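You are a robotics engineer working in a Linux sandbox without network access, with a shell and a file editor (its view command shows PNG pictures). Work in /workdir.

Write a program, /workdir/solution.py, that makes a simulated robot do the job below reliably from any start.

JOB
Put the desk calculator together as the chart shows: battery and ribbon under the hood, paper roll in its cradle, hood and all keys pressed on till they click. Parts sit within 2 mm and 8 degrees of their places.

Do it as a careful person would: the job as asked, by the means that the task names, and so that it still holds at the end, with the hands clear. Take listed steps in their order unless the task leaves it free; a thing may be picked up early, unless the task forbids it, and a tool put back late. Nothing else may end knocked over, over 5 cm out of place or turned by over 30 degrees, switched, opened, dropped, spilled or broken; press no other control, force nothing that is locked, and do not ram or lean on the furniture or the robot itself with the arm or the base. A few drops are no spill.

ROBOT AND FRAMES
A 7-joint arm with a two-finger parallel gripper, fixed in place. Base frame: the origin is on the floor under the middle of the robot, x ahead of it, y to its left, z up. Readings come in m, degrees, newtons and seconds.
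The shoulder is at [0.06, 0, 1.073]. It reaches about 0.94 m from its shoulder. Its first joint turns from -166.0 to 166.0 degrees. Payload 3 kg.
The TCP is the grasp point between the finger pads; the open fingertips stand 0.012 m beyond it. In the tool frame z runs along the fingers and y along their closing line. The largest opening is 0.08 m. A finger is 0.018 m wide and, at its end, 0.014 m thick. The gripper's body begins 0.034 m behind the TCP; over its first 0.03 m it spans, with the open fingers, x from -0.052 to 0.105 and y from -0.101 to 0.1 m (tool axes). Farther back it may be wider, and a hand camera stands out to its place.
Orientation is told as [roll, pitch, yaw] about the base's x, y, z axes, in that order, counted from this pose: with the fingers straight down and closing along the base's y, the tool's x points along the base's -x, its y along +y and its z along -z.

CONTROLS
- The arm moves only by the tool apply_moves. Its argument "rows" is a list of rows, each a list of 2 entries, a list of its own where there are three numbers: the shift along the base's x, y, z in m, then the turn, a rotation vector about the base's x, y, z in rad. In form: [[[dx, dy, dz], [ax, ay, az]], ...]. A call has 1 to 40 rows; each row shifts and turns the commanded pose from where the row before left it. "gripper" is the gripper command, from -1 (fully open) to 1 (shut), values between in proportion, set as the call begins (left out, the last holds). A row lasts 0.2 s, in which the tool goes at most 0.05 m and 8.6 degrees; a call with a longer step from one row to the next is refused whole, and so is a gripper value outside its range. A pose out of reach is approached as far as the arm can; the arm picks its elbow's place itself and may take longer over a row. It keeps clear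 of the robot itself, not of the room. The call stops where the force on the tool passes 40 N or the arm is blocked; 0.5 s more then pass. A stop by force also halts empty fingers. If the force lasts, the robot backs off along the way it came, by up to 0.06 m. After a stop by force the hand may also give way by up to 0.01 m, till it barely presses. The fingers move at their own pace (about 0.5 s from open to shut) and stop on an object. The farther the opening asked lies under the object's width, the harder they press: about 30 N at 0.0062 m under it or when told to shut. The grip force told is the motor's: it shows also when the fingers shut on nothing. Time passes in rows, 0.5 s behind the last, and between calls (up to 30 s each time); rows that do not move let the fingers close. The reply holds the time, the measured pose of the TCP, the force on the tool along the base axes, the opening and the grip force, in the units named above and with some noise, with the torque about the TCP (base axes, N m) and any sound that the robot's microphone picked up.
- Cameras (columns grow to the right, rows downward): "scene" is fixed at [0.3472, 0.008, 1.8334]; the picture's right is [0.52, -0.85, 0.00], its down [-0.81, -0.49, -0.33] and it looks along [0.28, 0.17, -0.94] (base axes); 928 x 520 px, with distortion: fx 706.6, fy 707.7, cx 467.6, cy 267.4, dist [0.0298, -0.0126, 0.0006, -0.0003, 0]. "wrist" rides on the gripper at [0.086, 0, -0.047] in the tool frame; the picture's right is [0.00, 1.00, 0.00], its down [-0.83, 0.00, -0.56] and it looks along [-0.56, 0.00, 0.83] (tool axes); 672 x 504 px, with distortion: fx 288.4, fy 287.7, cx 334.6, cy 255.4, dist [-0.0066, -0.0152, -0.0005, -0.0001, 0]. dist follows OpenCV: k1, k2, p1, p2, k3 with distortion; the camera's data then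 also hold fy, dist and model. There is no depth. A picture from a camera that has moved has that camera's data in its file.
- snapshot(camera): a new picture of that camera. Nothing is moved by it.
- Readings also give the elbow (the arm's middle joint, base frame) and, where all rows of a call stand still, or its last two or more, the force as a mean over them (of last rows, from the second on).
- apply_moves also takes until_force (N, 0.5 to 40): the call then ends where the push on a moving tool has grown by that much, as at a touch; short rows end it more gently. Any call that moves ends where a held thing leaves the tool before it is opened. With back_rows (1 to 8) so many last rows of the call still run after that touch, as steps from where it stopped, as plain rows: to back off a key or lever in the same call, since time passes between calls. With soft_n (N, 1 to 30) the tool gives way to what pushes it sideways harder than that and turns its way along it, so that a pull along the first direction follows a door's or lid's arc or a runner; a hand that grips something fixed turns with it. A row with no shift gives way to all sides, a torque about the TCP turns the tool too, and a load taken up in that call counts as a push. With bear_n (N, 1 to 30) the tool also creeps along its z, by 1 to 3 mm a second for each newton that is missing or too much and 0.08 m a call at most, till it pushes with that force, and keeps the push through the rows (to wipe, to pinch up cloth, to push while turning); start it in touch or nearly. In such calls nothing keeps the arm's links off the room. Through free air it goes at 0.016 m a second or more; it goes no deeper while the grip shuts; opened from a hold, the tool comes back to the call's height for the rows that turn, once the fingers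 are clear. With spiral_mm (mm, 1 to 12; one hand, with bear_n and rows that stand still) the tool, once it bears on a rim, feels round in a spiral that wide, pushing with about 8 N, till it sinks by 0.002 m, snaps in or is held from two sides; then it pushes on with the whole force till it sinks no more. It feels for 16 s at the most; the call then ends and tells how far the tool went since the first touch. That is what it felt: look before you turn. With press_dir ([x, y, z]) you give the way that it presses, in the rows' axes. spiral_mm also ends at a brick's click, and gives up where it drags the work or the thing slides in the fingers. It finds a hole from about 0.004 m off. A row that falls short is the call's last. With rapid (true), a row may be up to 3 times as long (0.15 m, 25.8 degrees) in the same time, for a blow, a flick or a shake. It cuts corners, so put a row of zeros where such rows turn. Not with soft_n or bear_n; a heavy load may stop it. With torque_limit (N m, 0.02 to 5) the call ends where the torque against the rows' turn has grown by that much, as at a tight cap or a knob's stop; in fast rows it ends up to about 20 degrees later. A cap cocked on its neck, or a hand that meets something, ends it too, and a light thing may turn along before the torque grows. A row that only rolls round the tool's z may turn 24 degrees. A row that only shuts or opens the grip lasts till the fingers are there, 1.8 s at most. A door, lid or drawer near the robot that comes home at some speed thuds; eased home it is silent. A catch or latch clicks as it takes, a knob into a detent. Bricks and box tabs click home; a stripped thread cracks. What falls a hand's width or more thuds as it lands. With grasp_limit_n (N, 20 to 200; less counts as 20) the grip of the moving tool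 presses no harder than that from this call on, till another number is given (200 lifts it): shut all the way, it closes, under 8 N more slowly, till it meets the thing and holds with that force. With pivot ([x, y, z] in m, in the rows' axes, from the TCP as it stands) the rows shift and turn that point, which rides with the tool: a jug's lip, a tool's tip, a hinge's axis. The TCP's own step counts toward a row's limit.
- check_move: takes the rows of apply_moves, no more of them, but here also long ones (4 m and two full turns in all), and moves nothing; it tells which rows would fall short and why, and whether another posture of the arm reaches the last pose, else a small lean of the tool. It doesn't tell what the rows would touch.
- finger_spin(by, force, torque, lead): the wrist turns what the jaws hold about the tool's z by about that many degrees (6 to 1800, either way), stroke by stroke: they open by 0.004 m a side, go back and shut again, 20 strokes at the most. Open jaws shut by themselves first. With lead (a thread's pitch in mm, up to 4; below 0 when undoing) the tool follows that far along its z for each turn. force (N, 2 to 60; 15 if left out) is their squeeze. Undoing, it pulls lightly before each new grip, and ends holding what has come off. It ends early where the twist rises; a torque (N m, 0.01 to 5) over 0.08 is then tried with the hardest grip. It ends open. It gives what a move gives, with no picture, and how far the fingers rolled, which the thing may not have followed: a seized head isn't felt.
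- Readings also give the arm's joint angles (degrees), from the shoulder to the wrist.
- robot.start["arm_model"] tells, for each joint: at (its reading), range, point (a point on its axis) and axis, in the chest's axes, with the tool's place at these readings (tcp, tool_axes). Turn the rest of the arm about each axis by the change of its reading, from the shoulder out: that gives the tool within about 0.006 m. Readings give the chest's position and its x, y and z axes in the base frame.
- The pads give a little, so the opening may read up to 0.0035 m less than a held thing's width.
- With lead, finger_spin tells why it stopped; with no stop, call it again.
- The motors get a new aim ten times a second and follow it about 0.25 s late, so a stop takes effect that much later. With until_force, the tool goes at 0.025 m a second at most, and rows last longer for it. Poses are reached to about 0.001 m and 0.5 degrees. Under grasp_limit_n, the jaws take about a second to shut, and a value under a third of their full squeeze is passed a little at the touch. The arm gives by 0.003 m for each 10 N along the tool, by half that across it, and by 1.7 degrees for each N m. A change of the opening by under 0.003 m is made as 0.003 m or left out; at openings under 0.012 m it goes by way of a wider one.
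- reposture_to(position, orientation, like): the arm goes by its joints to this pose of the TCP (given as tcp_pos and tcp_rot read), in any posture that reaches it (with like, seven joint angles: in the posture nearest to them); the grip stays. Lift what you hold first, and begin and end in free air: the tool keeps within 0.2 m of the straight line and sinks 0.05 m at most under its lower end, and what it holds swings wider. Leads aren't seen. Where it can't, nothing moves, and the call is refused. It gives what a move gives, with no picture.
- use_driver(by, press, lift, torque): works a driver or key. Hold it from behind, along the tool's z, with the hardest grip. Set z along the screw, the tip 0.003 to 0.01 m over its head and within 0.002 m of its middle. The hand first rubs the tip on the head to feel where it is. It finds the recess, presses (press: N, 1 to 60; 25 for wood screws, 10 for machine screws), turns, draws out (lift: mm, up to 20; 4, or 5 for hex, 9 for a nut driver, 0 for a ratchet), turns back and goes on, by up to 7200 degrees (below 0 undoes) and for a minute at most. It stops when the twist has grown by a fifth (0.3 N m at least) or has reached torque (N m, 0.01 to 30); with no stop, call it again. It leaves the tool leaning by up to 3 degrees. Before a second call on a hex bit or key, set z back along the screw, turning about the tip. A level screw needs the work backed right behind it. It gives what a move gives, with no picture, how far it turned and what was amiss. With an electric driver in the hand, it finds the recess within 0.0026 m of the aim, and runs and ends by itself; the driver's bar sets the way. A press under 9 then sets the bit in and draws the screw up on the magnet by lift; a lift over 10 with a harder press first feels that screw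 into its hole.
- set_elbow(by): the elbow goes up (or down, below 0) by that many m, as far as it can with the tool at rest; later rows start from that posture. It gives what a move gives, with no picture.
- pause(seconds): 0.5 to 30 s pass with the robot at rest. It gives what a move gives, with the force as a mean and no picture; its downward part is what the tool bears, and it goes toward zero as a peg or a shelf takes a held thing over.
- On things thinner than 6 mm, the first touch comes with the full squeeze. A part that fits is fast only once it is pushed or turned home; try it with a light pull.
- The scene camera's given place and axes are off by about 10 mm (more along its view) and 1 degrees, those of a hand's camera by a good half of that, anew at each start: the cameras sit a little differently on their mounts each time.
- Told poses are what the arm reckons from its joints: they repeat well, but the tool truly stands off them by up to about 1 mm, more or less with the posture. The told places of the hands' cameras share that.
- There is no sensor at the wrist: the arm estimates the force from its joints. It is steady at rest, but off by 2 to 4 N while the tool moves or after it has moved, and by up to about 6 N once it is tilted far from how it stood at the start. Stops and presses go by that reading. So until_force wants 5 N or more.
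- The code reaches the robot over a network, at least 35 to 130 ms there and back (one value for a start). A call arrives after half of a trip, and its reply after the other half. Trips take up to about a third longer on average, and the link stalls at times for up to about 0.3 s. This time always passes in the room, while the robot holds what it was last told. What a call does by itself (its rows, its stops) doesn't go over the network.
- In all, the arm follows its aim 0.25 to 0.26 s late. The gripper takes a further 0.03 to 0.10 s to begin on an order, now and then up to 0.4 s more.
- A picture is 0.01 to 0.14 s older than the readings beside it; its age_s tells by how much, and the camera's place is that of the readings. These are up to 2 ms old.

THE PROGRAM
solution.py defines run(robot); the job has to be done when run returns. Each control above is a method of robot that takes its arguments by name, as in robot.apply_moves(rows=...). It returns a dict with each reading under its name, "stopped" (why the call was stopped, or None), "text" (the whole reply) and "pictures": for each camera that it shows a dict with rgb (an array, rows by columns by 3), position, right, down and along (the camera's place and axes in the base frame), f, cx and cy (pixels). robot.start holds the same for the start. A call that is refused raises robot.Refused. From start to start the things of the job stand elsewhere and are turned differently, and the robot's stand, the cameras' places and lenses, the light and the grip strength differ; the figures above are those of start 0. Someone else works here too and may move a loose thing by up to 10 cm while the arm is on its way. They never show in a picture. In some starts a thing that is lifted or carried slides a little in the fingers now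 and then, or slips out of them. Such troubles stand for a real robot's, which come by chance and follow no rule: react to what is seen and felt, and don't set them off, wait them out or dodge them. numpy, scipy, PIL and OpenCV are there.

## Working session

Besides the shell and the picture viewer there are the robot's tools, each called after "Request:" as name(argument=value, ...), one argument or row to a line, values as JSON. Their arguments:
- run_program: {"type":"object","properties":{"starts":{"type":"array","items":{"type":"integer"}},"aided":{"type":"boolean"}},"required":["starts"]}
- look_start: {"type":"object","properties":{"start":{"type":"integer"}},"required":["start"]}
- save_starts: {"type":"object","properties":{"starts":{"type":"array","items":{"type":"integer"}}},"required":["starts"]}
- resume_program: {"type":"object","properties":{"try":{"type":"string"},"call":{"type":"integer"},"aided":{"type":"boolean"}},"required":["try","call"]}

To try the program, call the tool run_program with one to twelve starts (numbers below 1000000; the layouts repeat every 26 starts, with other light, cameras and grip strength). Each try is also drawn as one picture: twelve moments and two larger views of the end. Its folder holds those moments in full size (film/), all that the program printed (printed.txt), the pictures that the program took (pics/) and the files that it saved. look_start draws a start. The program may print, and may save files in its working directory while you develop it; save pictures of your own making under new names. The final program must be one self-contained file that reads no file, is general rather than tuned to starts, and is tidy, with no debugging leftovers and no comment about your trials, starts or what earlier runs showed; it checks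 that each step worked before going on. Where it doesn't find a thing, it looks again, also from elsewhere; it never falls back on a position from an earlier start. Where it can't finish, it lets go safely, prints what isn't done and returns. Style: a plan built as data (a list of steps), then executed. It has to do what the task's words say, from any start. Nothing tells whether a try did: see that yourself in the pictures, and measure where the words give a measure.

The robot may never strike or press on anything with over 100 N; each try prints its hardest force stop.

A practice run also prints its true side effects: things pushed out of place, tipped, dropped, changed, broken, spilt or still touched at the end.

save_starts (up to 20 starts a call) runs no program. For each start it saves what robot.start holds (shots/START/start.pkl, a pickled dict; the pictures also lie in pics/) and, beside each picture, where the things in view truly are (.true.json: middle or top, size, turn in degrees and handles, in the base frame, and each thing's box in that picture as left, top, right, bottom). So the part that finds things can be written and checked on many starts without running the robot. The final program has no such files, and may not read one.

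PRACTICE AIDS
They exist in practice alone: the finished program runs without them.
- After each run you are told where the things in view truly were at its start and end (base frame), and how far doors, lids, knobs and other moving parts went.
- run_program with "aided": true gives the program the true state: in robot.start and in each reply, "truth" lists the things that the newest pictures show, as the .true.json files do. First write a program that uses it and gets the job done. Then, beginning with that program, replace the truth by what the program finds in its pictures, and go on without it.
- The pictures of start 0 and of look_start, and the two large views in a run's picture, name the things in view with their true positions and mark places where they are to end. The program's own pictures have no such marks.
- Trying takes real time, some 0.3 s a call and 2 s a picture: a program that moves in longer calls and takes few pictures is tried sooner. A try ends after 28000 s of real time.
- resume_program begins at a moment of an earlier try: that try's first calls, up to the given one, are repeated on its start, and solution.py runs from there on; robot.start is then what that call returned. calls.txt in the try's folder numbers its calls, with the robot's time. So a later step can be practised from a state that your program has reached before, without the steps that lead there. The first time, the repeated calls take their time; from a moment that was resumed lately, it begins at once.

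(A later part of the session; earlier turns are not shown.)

View /tmp/m0.png

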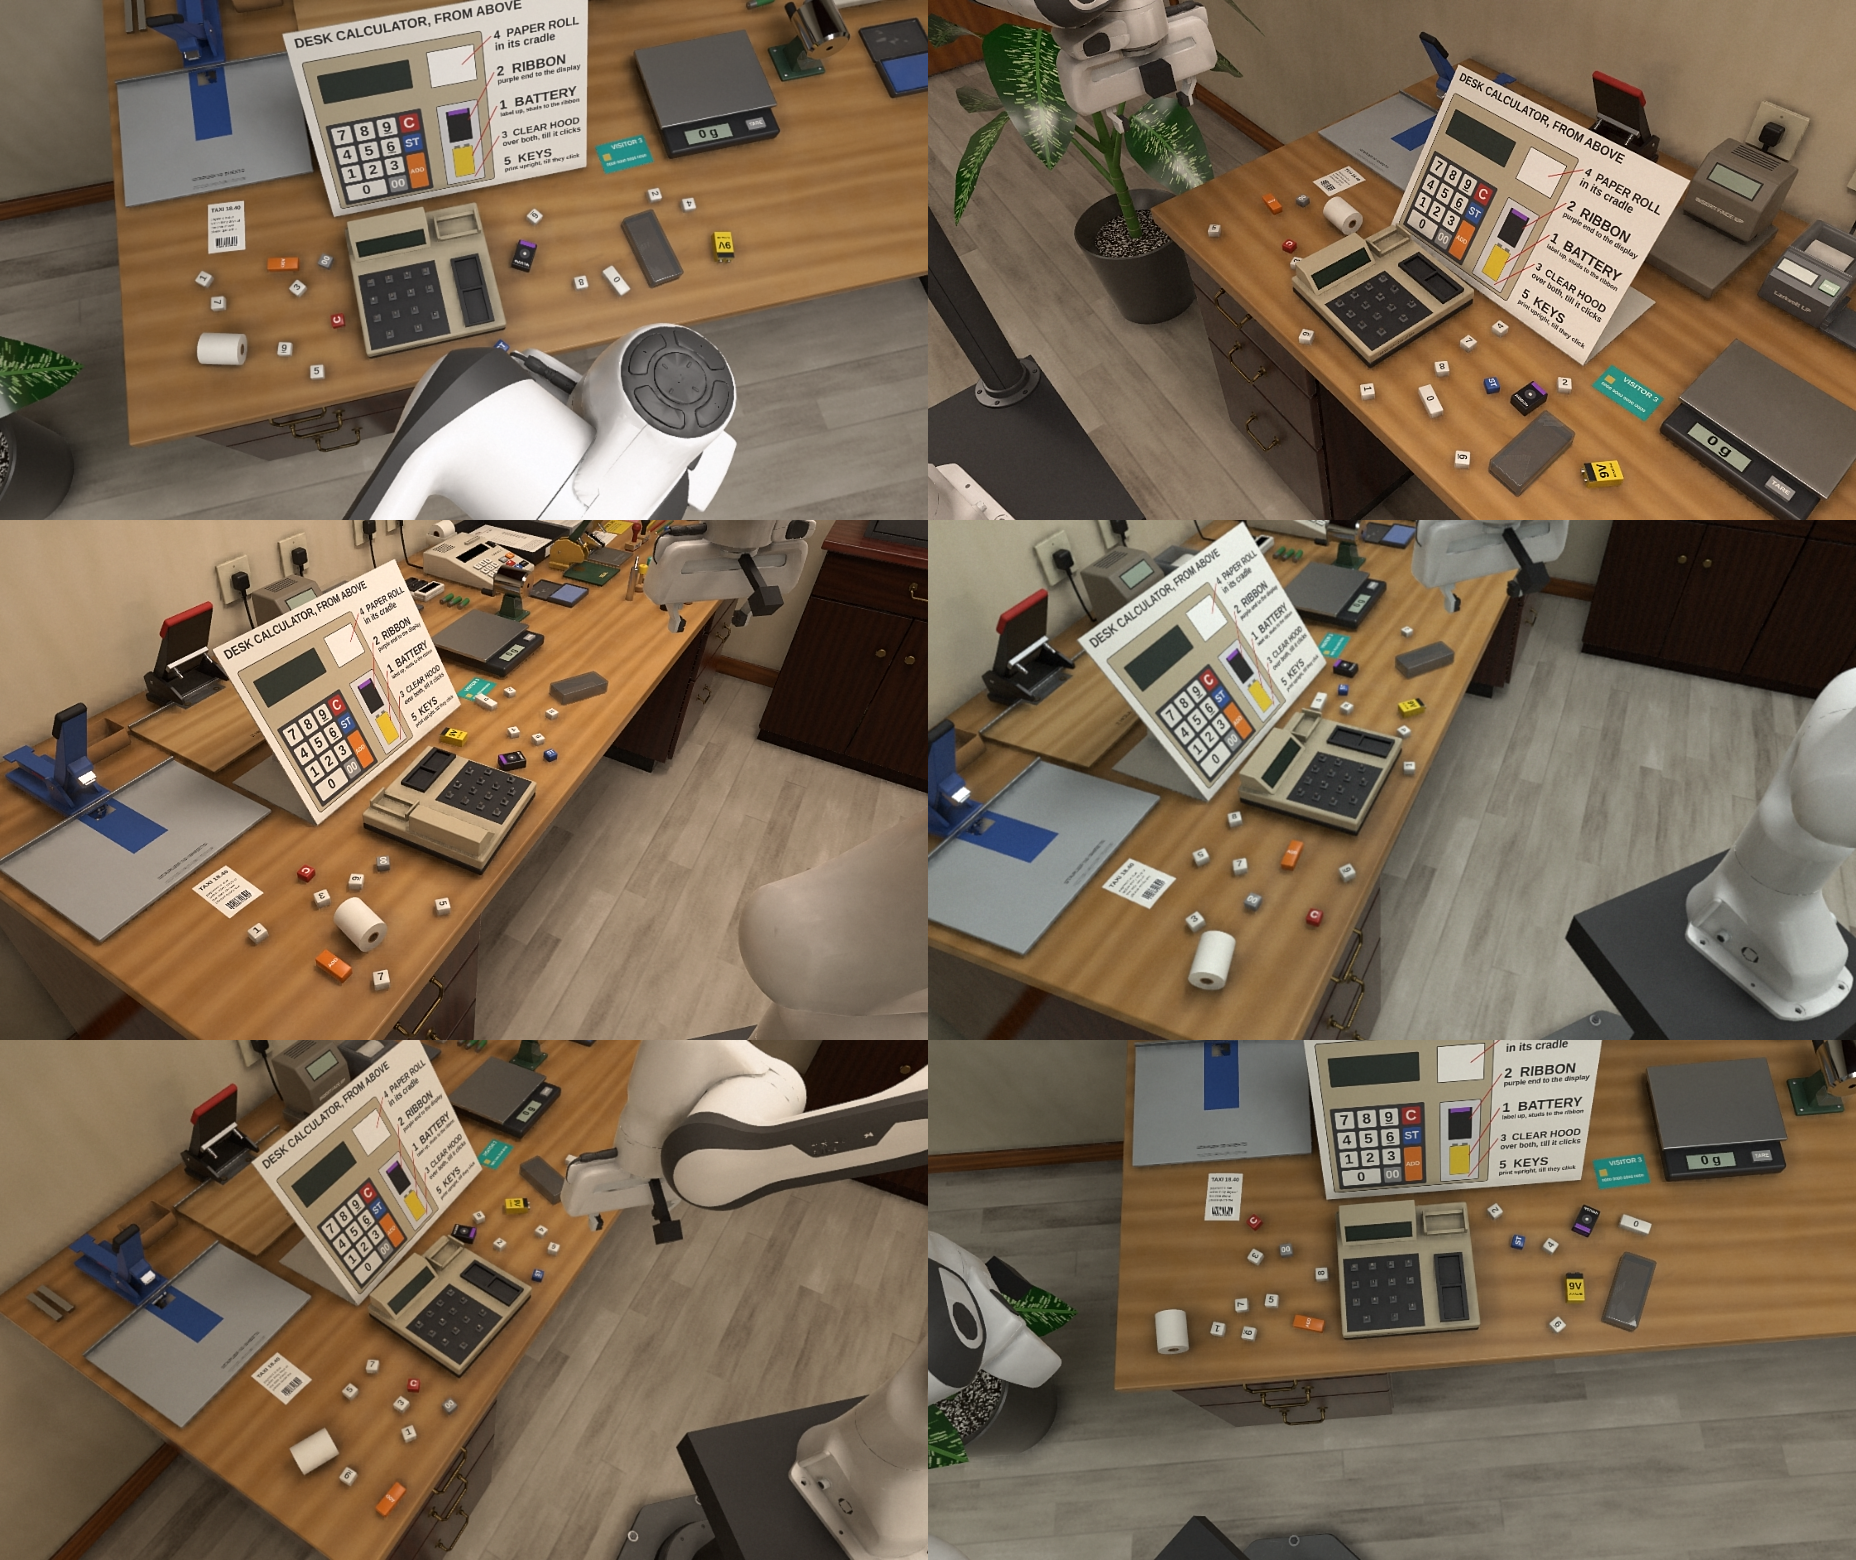

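View /tmp/m6.png

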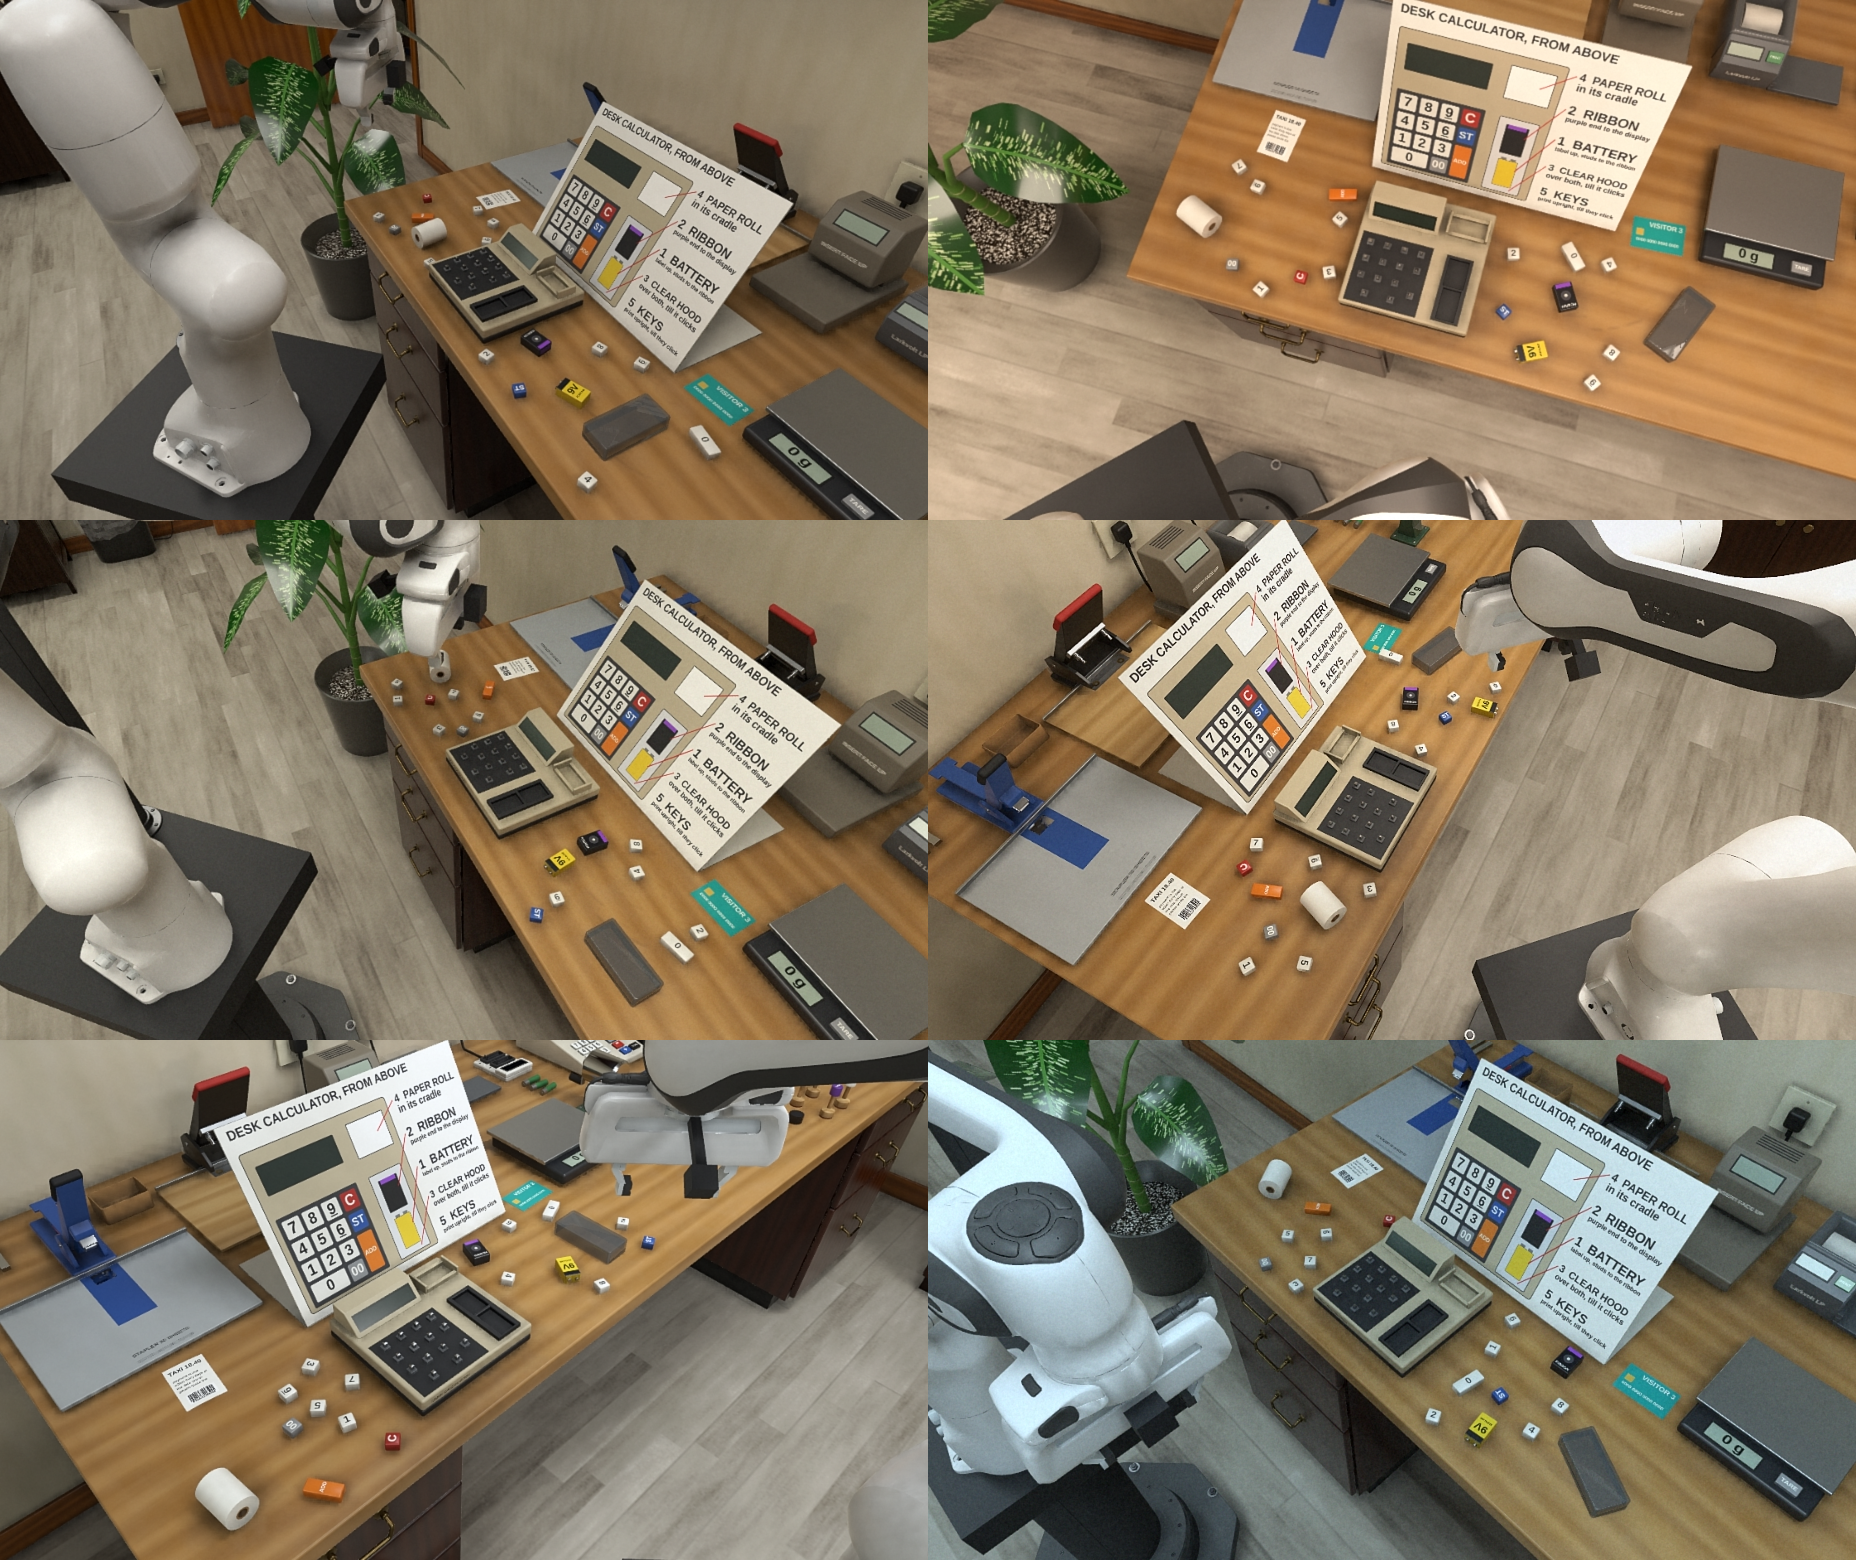

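View /tmp/m12.png

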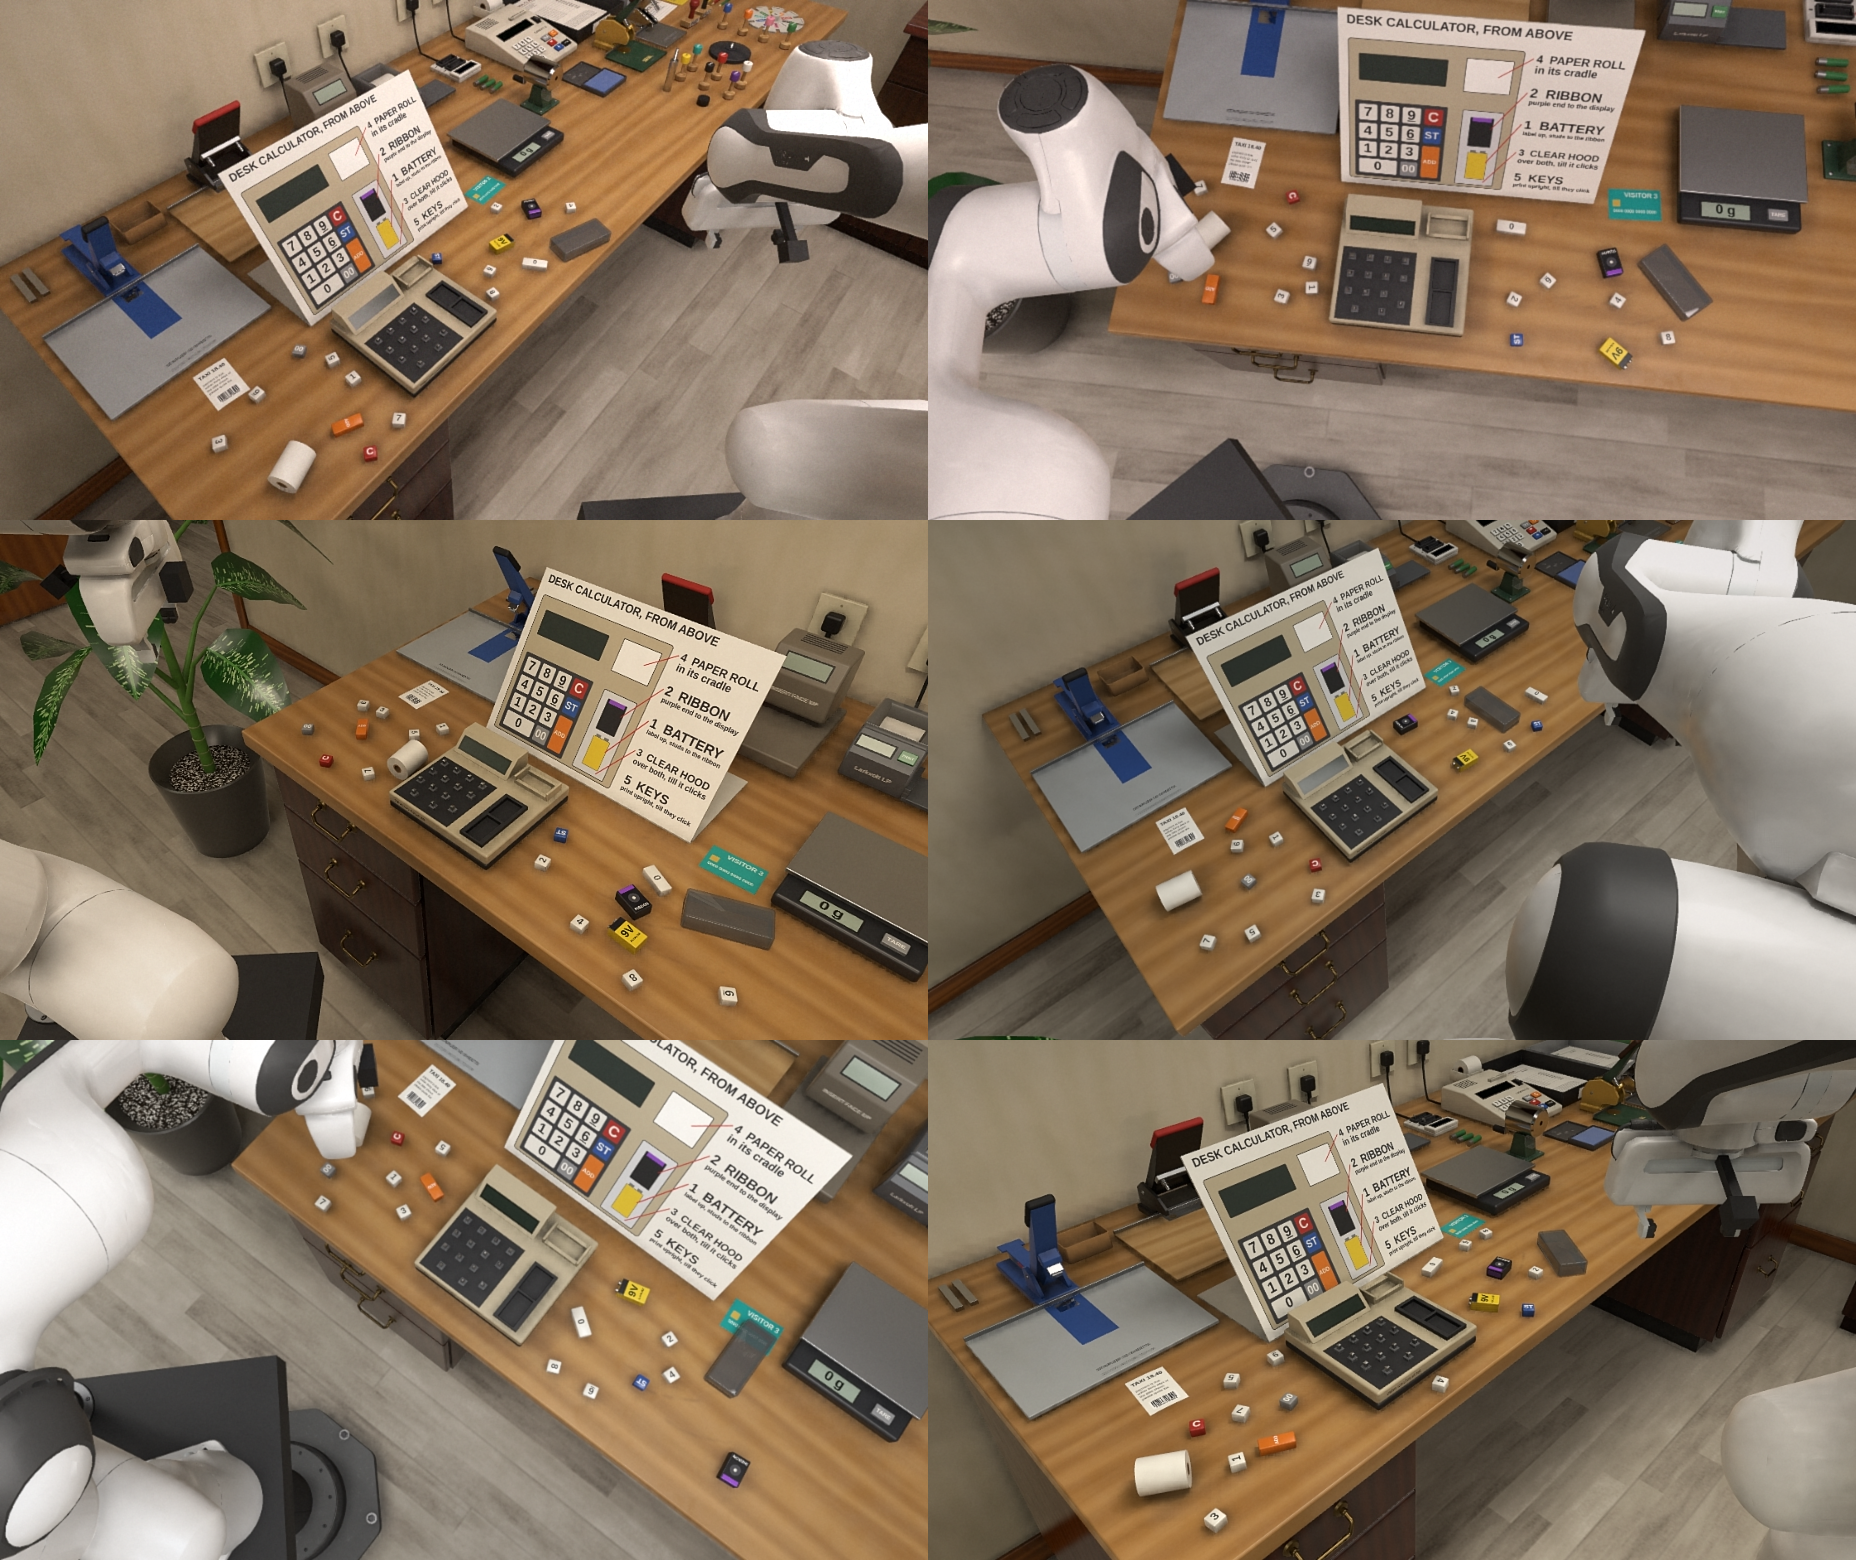

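View /tmp/m18.png

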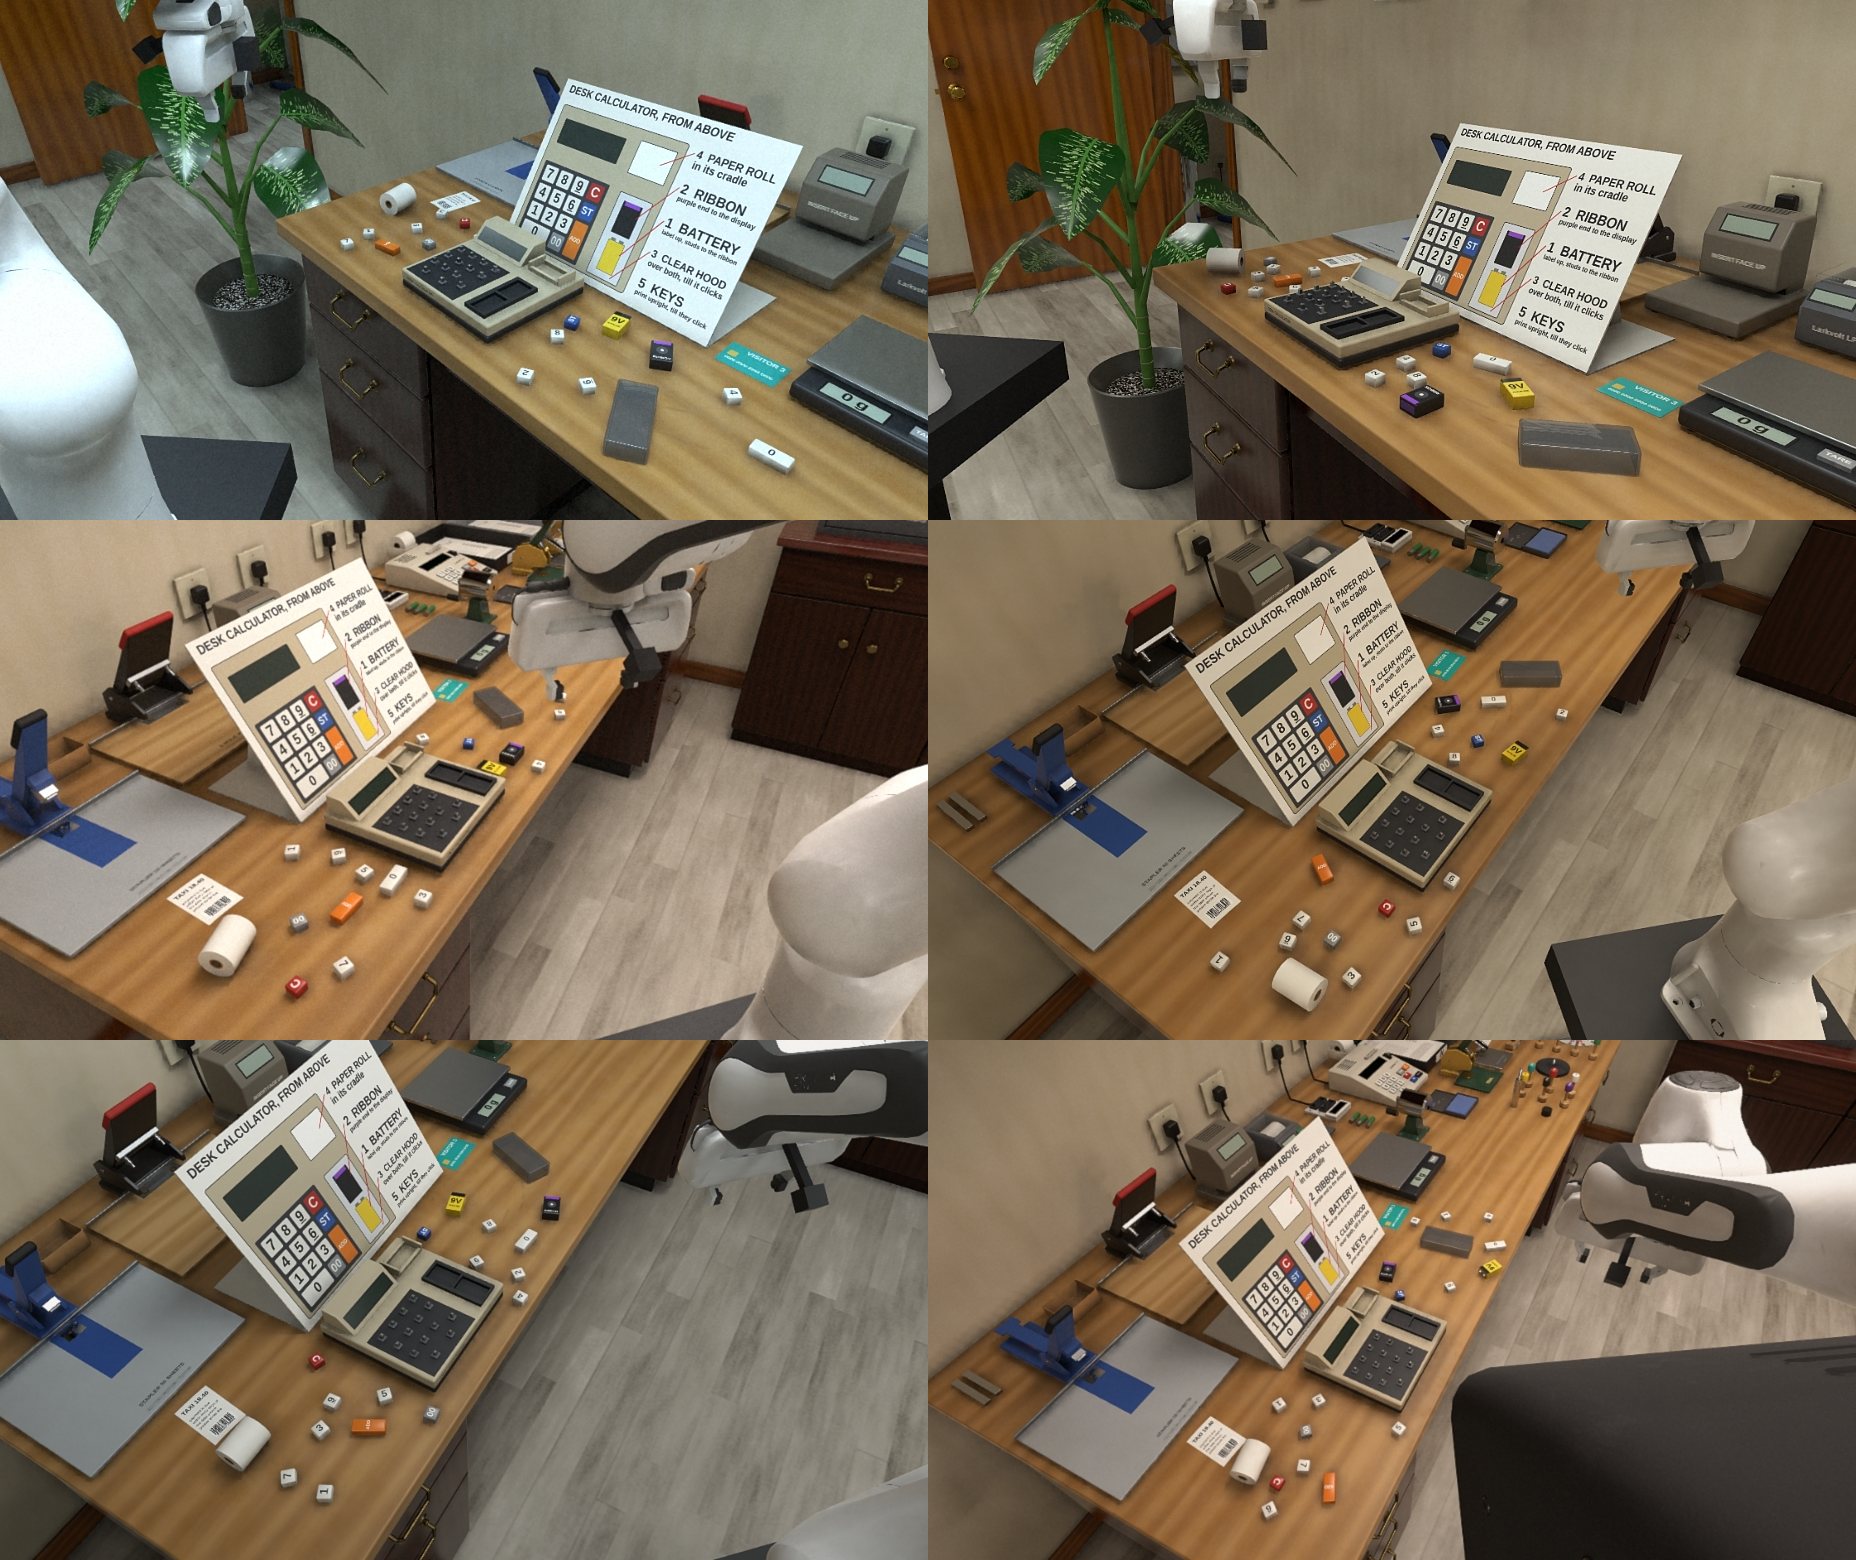

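```bash
cd /workdir; mkdir -p dev; cat > dev/kin.py <<'E'
import numpy as np, pickle, json
from scipy.spatial.transform import Rotation as Rot
s=pickle.load(open('shots/0/start.pkl','rb'))
m=s['arm_model']
P=np.array(m['point']);A=np.array(m['axis'])
print('upper',np.linalg.norm(P[3]-P[1]),'fore',np.linalg.norm(P[4]-P[3]),'wrist->tcp',np.array(m['tcp'])-P[5])
for i in range(26):
    d=json.load(open(f'shots/{i}/pics/000_scene.true.json'))
    r=sorted([(round(float(np.hypot(t['centre'][0]-.06,t['centre'][1])),3),t['name'].split()[0]) for t in d['things']])[::-1]
    print(i,[x for x in r if x[0]>0.78])
E
python3 dev/kin.py
python3 -c "
from PIL import Image
a=Image.open('/workdir/shots/7/pics/000_scene.png').crop((400,0,780,345)).resize((1140,1035),Image.LANCZOS)
a.save('/tmp/a.png')"; pip list 2>/dev/null | head -50; fc-list | head
```

```text
upper 0.3265668231771256 fore 0.39274939847185003 wrist->tcp [ 0.0875 -0.0102 -0.2069]
0 [(0.893, 'four'), (0.877, 'two'), (0.861, 'block')]
1 [(0.827, 'two'), (0.819, 'block'), (0.792, 'four')]
2 [(0.855, 'two')]
3 [(0.837, 'two'), (0.813, 'ribbon'), (0.793, 'five')]
4 [(0.817, 'calculator'), (0.785, 'five')]
5 [(0.845, 'ribbon'), (0.783, 'two')]
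6 []
7 [(0.826, 'four')]
8 [(0.786, 'two')]
9 []
10 []
11 [(0.833, 'ribbon'), (0.807, 'eight')]
12 [(0.784, 'three')]
13 []
14 []
15 [(0.857, 'two'), (0.784, 'four')]
16 []
17 [(0.829, 'eight'), (0.801, 'six')]
18 [(0.821, 'calculator'), (0.812, 'three'), (0.795, 'clear')]
19 []
20 [(0.784, 'two')]
21 []
22 [(0.801, 'block')]
23 [(0.897, 'eight'), (0.895, 'two'), (0.871, 'four')]
24 []
25 [(0.888, 'eight'), (0.882, 'ribbon')]bash: fc-list: command not found
```

View /tmp/a.png

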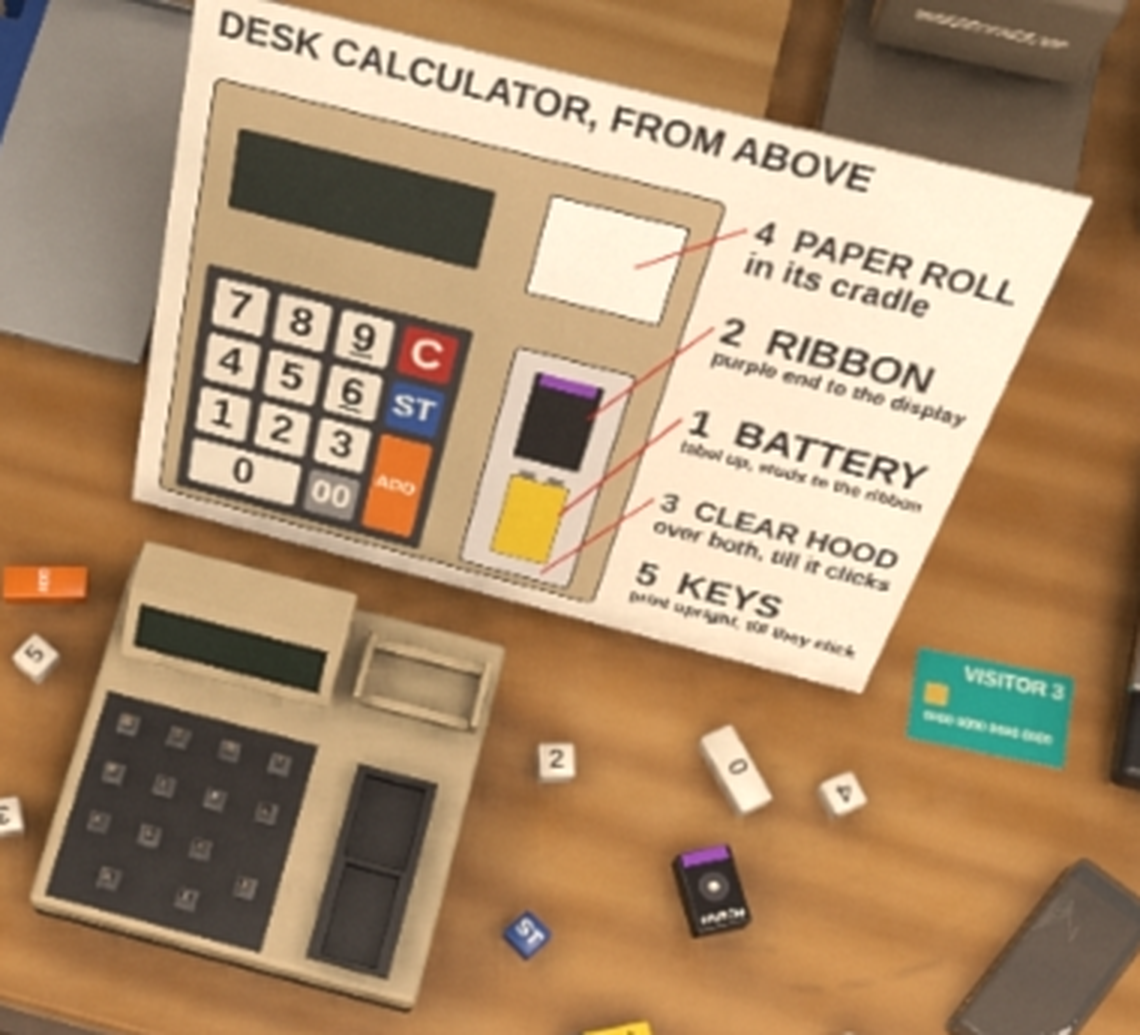

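```bash
cd /workdir; cat > dev/base.py <<'E'
import numpy as np, pickle, json, os, sys, time, math
import cv2
from scipy.spatial.transform import Rotation as Rot
R0=np.diag([-1.,1,-1])
def rot_of(r): return Rot.from_euler('xyz',r['tcp_rot'],degrees=True).as_matrix()@R0
def Rz(d): return Rot.from_euler('z',d,degrees=True).as_matrix()
def Ry(d): return Rot.from_euler('y',d,degrees=True).as_matrix()
def Rx(d): return Rot.from_euler('x',d,degrees=True).as_matrix()
class Arm:
    def __init__(s,robot):
        s.r=robot; s.last=robot.start; s.log=[]
    @property
    def p(s): return np.array(s.last['tcp_pos'])
    @property
    def R(s): return rot_of(s.last)
    def call(s,**k):
        s.last=s.r.apply_moves(**k); return s.last
    def go(s,p,R=None,step=0.04,still=0,**k):
        R=s.R if R is None else R
        d=np.array(p)-s.p; w=Rot.from_matrix(R@s.R.T).as_rotvec()
        n=int(max(1,np.ceil(np.linalg.norm(d)/step),np.ceil(np.degrees(np.linalg.norm(w))/8)))
        return s.call(rows=[[list(d/n),list(w/n)]]*n+[[[0,0,0],[0,0,0]]]*still,**k)
    def snap(s,cam='wrist',tag=''):
        r=s.r.snapshot(camera=cam)
        s.log.append((tag,r)); return r
    def show(s,tag=''):
        r=s.last
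        print(tag,r['time_s'],r['tcp_pos'],r['tcp_rot'],'F',r['force'],'M',r['moment'],'w',r['width'],r['grip_force'],r['stopped'],r.get('joint angles'))
    def save(s,name='log.pkl'):
        pickle.dump(s.log,open(name,'wb'))
E
cat > dev/e1.py <<'E'
def run(robot):
    print(os.getcwd(), os.listdir('.'), sys.version, os.path.exists('/workdir/dev'))
    a=Arm(robot)
    T={t['name']:t for t in robot.start['truth']} if isinstance(robot.start['truth'],list) else robot.start['truth']
    print(list(T))
    c=np.array(T['desk calculator']['centre']); yaw=T['desk calculator']['yaw']
    C=Rz(yaw)
    def W(x,y,z): return np.array([c[0],c[1],0.78])+C@np.array([x,y,z])
    r=a.go(W(0,-0.05,0.3),Rz(yaw+90)@R0); print(r['text']); print(r.keys(), r['pictures'].keys())
    r=a.snap(); print(r['text']); print(r.keys()); print(r.get('truth'))
    for (x,y,z,dy) in [(0,-0.03,0.2,0),(0,-0.03,0.12,0),(-0.04,-0.05,0.08,0),(0.06,-0.05,0.08,0),(0.06,0.03,0.10,0),(-0.04,0.03,0.11,0),(0.0,-0.03,0.12,45),(0.0,-0.03,0.12,90),(0.06,-0.03,0.09,90),(0.0,-0.03,0.12,0),(0.0,-0.03,0.12,-45),(0.0,-0.03,0.12,-90),(-0.04,-0.05,0.09,-90),(0,-0.03,0.14,0)]:
        a.go(W(x,y,z),Rz(yaw+90+dy)@R0); a.show(); a.snap(tag='calc')
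    # camera looking straight down
    for (x,y,z) in [(0,-0.07,0.2),(-0.04,-0.10,0.1),(0.06,-0.10,0.1),(0.06,-0.02,0.13)]:
        a.go(W(x,y,z),Rz(yaw+90)@Ry(30)@R0); a.show(); a.snap(tag='down')
    a.go(W(0,-0.03,0.2),Rz(yaw+90)@R0)
    for (x,y,z) in [(-0.2,-0.03,0.2),(-0.2,-0.05,0.1),(-0.2,0.03,0.1),(-0.2,-0.03,0.2),(0.2,-0.03,0.2),(0.2,-0.05,0.1),(0.3,-0.05,0.1),(0.35,0.03,0.1),(0.3,0,0.2)]:
        a.go(W(x,y,z),Rz(yaw+90)@R0); a.show(); a.snap(tag='parts')
    a.snap('scene')
    a.save()
E
cat dev/base.py dev/e1.py > solution.py
```

```text
(no output)
```

Request:
run_program(
  starts=[9],
  aided=true,
)

```text
start 9: the program ran to its end; ended at 45 s after 58 calls; force stops 0; side effects: none; picture: runs/004_start9/film.png
truly, at the start (base frame, m): desk calculator middle [0.474, 0.318, 0.813], turned -45.0 degrees; block battery middle [0.596, 0.031, 0.789], turned 141.0 degrees; ribbon cassette middle [0.661, 0.161, 0.789], turned -111.0 degrees; calculator paper roll middle [0.296, 0.421, 0.802], turned 26.0 degrees; seven keycap middle [0.437, 0.501, 0.787], turned -107.0 degrees; eight keycap middle [0.608, 0.212, 0.787], turned 84.0 degrees; nine keycap middle [0.378, 0.416, 0.787], turned -1.0 degrees; clear keycap middle [0.401, 0.527, 0.787], turned 109.0 degrees; four keycap middle [0.538, 0.181, 0.787], turned 90.0 degrees; five keycap middle [0.222, 0.468, 0.787], turned 152.0 degrees; six keycap middle [0.639, -0.007, 0.787], turned 89.0 degrees; subtotal keycap middle [0.597, 0.112, 0.787], turned -75.0 degrees; one keycap middle [0.244, 0.549, 0.787], turned -165.0 degrees; two keycap middle [0.638, 0.081, 0.787], turned -155.0 degrees; three keycap middle [0.305, 0.345, 0.787], turned 84.0 degrees; add keycap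 middle [0.351, 0.5, 0.787], turned 155.0 degrees
truly, at the end (base frame, m): desk calculator middle [0.474, 0.318, 0.813], turned -45.0 degrees; block battery middle [0.596, 0.031, 0.789], turned 141.0 degrees; ribbon cassette middle [0.661, 0.161, 0.789], turned -111.0 degrees; calculator paper roll middle [0.296, 0.421, 0.802], turned 26.0 degrees; seven keycap middle [0.437, 0.501, 0.787], turned -107.0 degrees; eight keycap middle [0.608, 0.212, 0.787], turned 84.0 degrees; nine keycap middle [0.378, 0.416, 0.787], turned -1.0 degrees; clear keycap middle [0.401, 0.527, 0.787], turned 109.0 degrees; four keycap middle [0.538, 0.181, 0.787], turned 90.0 degrees; five keycap middle [0.222, 0.468, 0.787], turned 152.0 degrees; six keycap middle [0.639, -0.007, 0.787], turned 89.0 degrees; subtotal keycap middle [0.597, 0.112, 0.787], turned -75.0 degrees; one keycap middle [0.244, 0.549, 0.787], turned -165.0 degrees; two keycap middle [0.638, 0.081, 0.787], turned -155.0 degrees; three keycap middle [0.305, 0.345, 0.787], turned 84.0 degrees; add keycap middle [0.351, 0.5, 0.787], turned 155.0 degrees
 0.0799 0.1 None [29.3, 6.8, 7.7, 138.7, -2.0, 34.7, 38.7]
 20.3 [0.4526, 0.2968, 0.9] [0.3, -0.2, -44.9] F [-1.0, 1.8, 0.0] M [-0.26, -0.02, -0.26] w 0.0799 0.2 None [32.3, 6.7, 4.8, 139.0, -1.3, 34.0, 83.0]
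 21.3 [0.4107, 0.3107, 0.8699] [0.0, 0.2, -44.8] F [-0.5, 1.8, 0.4] M [-0.13, -0.02, -0.2] w 0.0799 0.0 None [34.7, 7.9, 6.6, 143.7, -1.5, 28.5, 87.4]
 24.3 [0.4529, 0.2971, 0.9211] [-0.4, -0.1, 45.2] F [-0.8, 3.3, -1.2] M [-0.16, -0.05, -0.2] w 0.0799 0.1 None [25.5, 4.2, 11.6, 138.4, -2.0, 37.4, -6.6]
 25.7 [0.4241, 0.2684, 0.9793] [0.1, 29.9, 44.6] F [-1.1, 1.9, 0.2] M [-0.22, -0.03, 0.13] w 0.0799 0.1 None [26.2, 8.1, 11.9, 120.2, -4.7, 81.7, -4.2]
 26.9 [0.3753, 0.2755, 0.8798] [0.0, 30.3, 45.1] F [-0.9, 1.8, 0.6] M [-0.19, 0.02, 0.25] w 0.0799 0.0 None [32.2, 13.3, 9.7, 130.3, -4.0, 66.9, -0.3]
 28.1 [0.4459, 0.2047, 0.8799] [0.0, 30.0, 45.0] F [-2.0, 2.0, -0.7] M [-0.31, -0.04, 0.05] w 0.0799 0.1 None [26.1, 15.0, 4.6, 127.5, -8.9, 67.1, -8.5]
 29.3 [0.5022, 0.2621, 0.9101] [-0.2, 30.0, 44.9] F [-1.3, 2.2, -0.5] M [-0.49, -0.21, 0.08] w 0.0799 0.2 None [27.7, 23.2, 5.6, 109.4, -8.3, 77.2, -7.6]
 32.3 [0.3116, 0.4381, 0.9803] [-0.2, 0.0, 44.8] F [-0.8, 1.2, -1.6] M [-0.03, 0.13, -0.26] w 0.0799 0.0 None [38.5, -0.4, 21.7, 133.4, -0.1, 46.9, 15.4]
 33.6 [0.2972, 0.4238, 0.8792] [0.2, -0.1, 45.3] F [-1.3, 1.2, -1.9] M [-0.07, 0.1, -0.15] w 0.0799 0.1 None [38.9, 9.3, 21.2, 140.4, -6.2, 30.9, 19.8]
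 34.8 [0.3538, 0.4804, 0.8801] [0.2, 0.1, 44.8] F [-1.3, 2.0, -0.6] M [-0.04, -0.08, -0.27] w 0.0799 0.0 None [39.6, 19.8, 18.8, 124.3, -10.1, 37.4, 20.6]
 36.0 [0.3117, 0.4379, 0.9802] [0.0, -0.1, 44.8] F [-0.2, 2.0, -0.4] M [-0.06, 0.19, -0.09] w 0.0799 0.0 None [37.4, -0.5, 22.7, 133.6, 0.2, 46.7, 15.1]
 39.4 [0.5936, 0.1561, 0.9817] [-0.1, 0.0, 45.3] F [-0.9, 1.9, -0.5] M [-0.11, -0.07, -0.23] w 0.0799 0.1 None [15.2, 7.5, 1.1, 123.1, -0.3, 49.4, -28.8]
 40.6 [0.5804, 0.1404, 0.8798] [0.0, 0.1, 44.8] F [-0.1, 1.0, -0.5] M [0.11, 0.19, 0.05] w 0.0799 0.0 None [17.0, 15.6, -1.8, 129.6, 0.7, 34.9, -30.2]
 41.8 [0.6513, 0.0703, 0.8796] [0.1, 0.2, 45.1] F [-0.9, 2.4, 0.2] M [-0.3, 0.13, -0.05] w 0.0799 0.1 None [10.2, 23.3, -3.5, 117.3, 2.1, 39.6, -39.7]
 43.7 [0.7424, 0.0918, 0.8792] [-0.2, 0.1, 45.4] F [-0.7, 0.3, -1.0] M [0.0, -0.13, -0.1] w 0.0799 0.0 None [10.0, 37.1, -2.7, 93.9, 1.9, 49.0, -38.8]
 45.1 [0.6864, 0.1062, 0.9807] [-0.1, -0.2, 44.8] F [-1.1, 1.4, -0.1] M [-0.12, 0.03, -0.39] w 0.0799 0.0 None [11.8, 20.0, -2.4, 105.3, 1.1, 54.5, -35.8]
```

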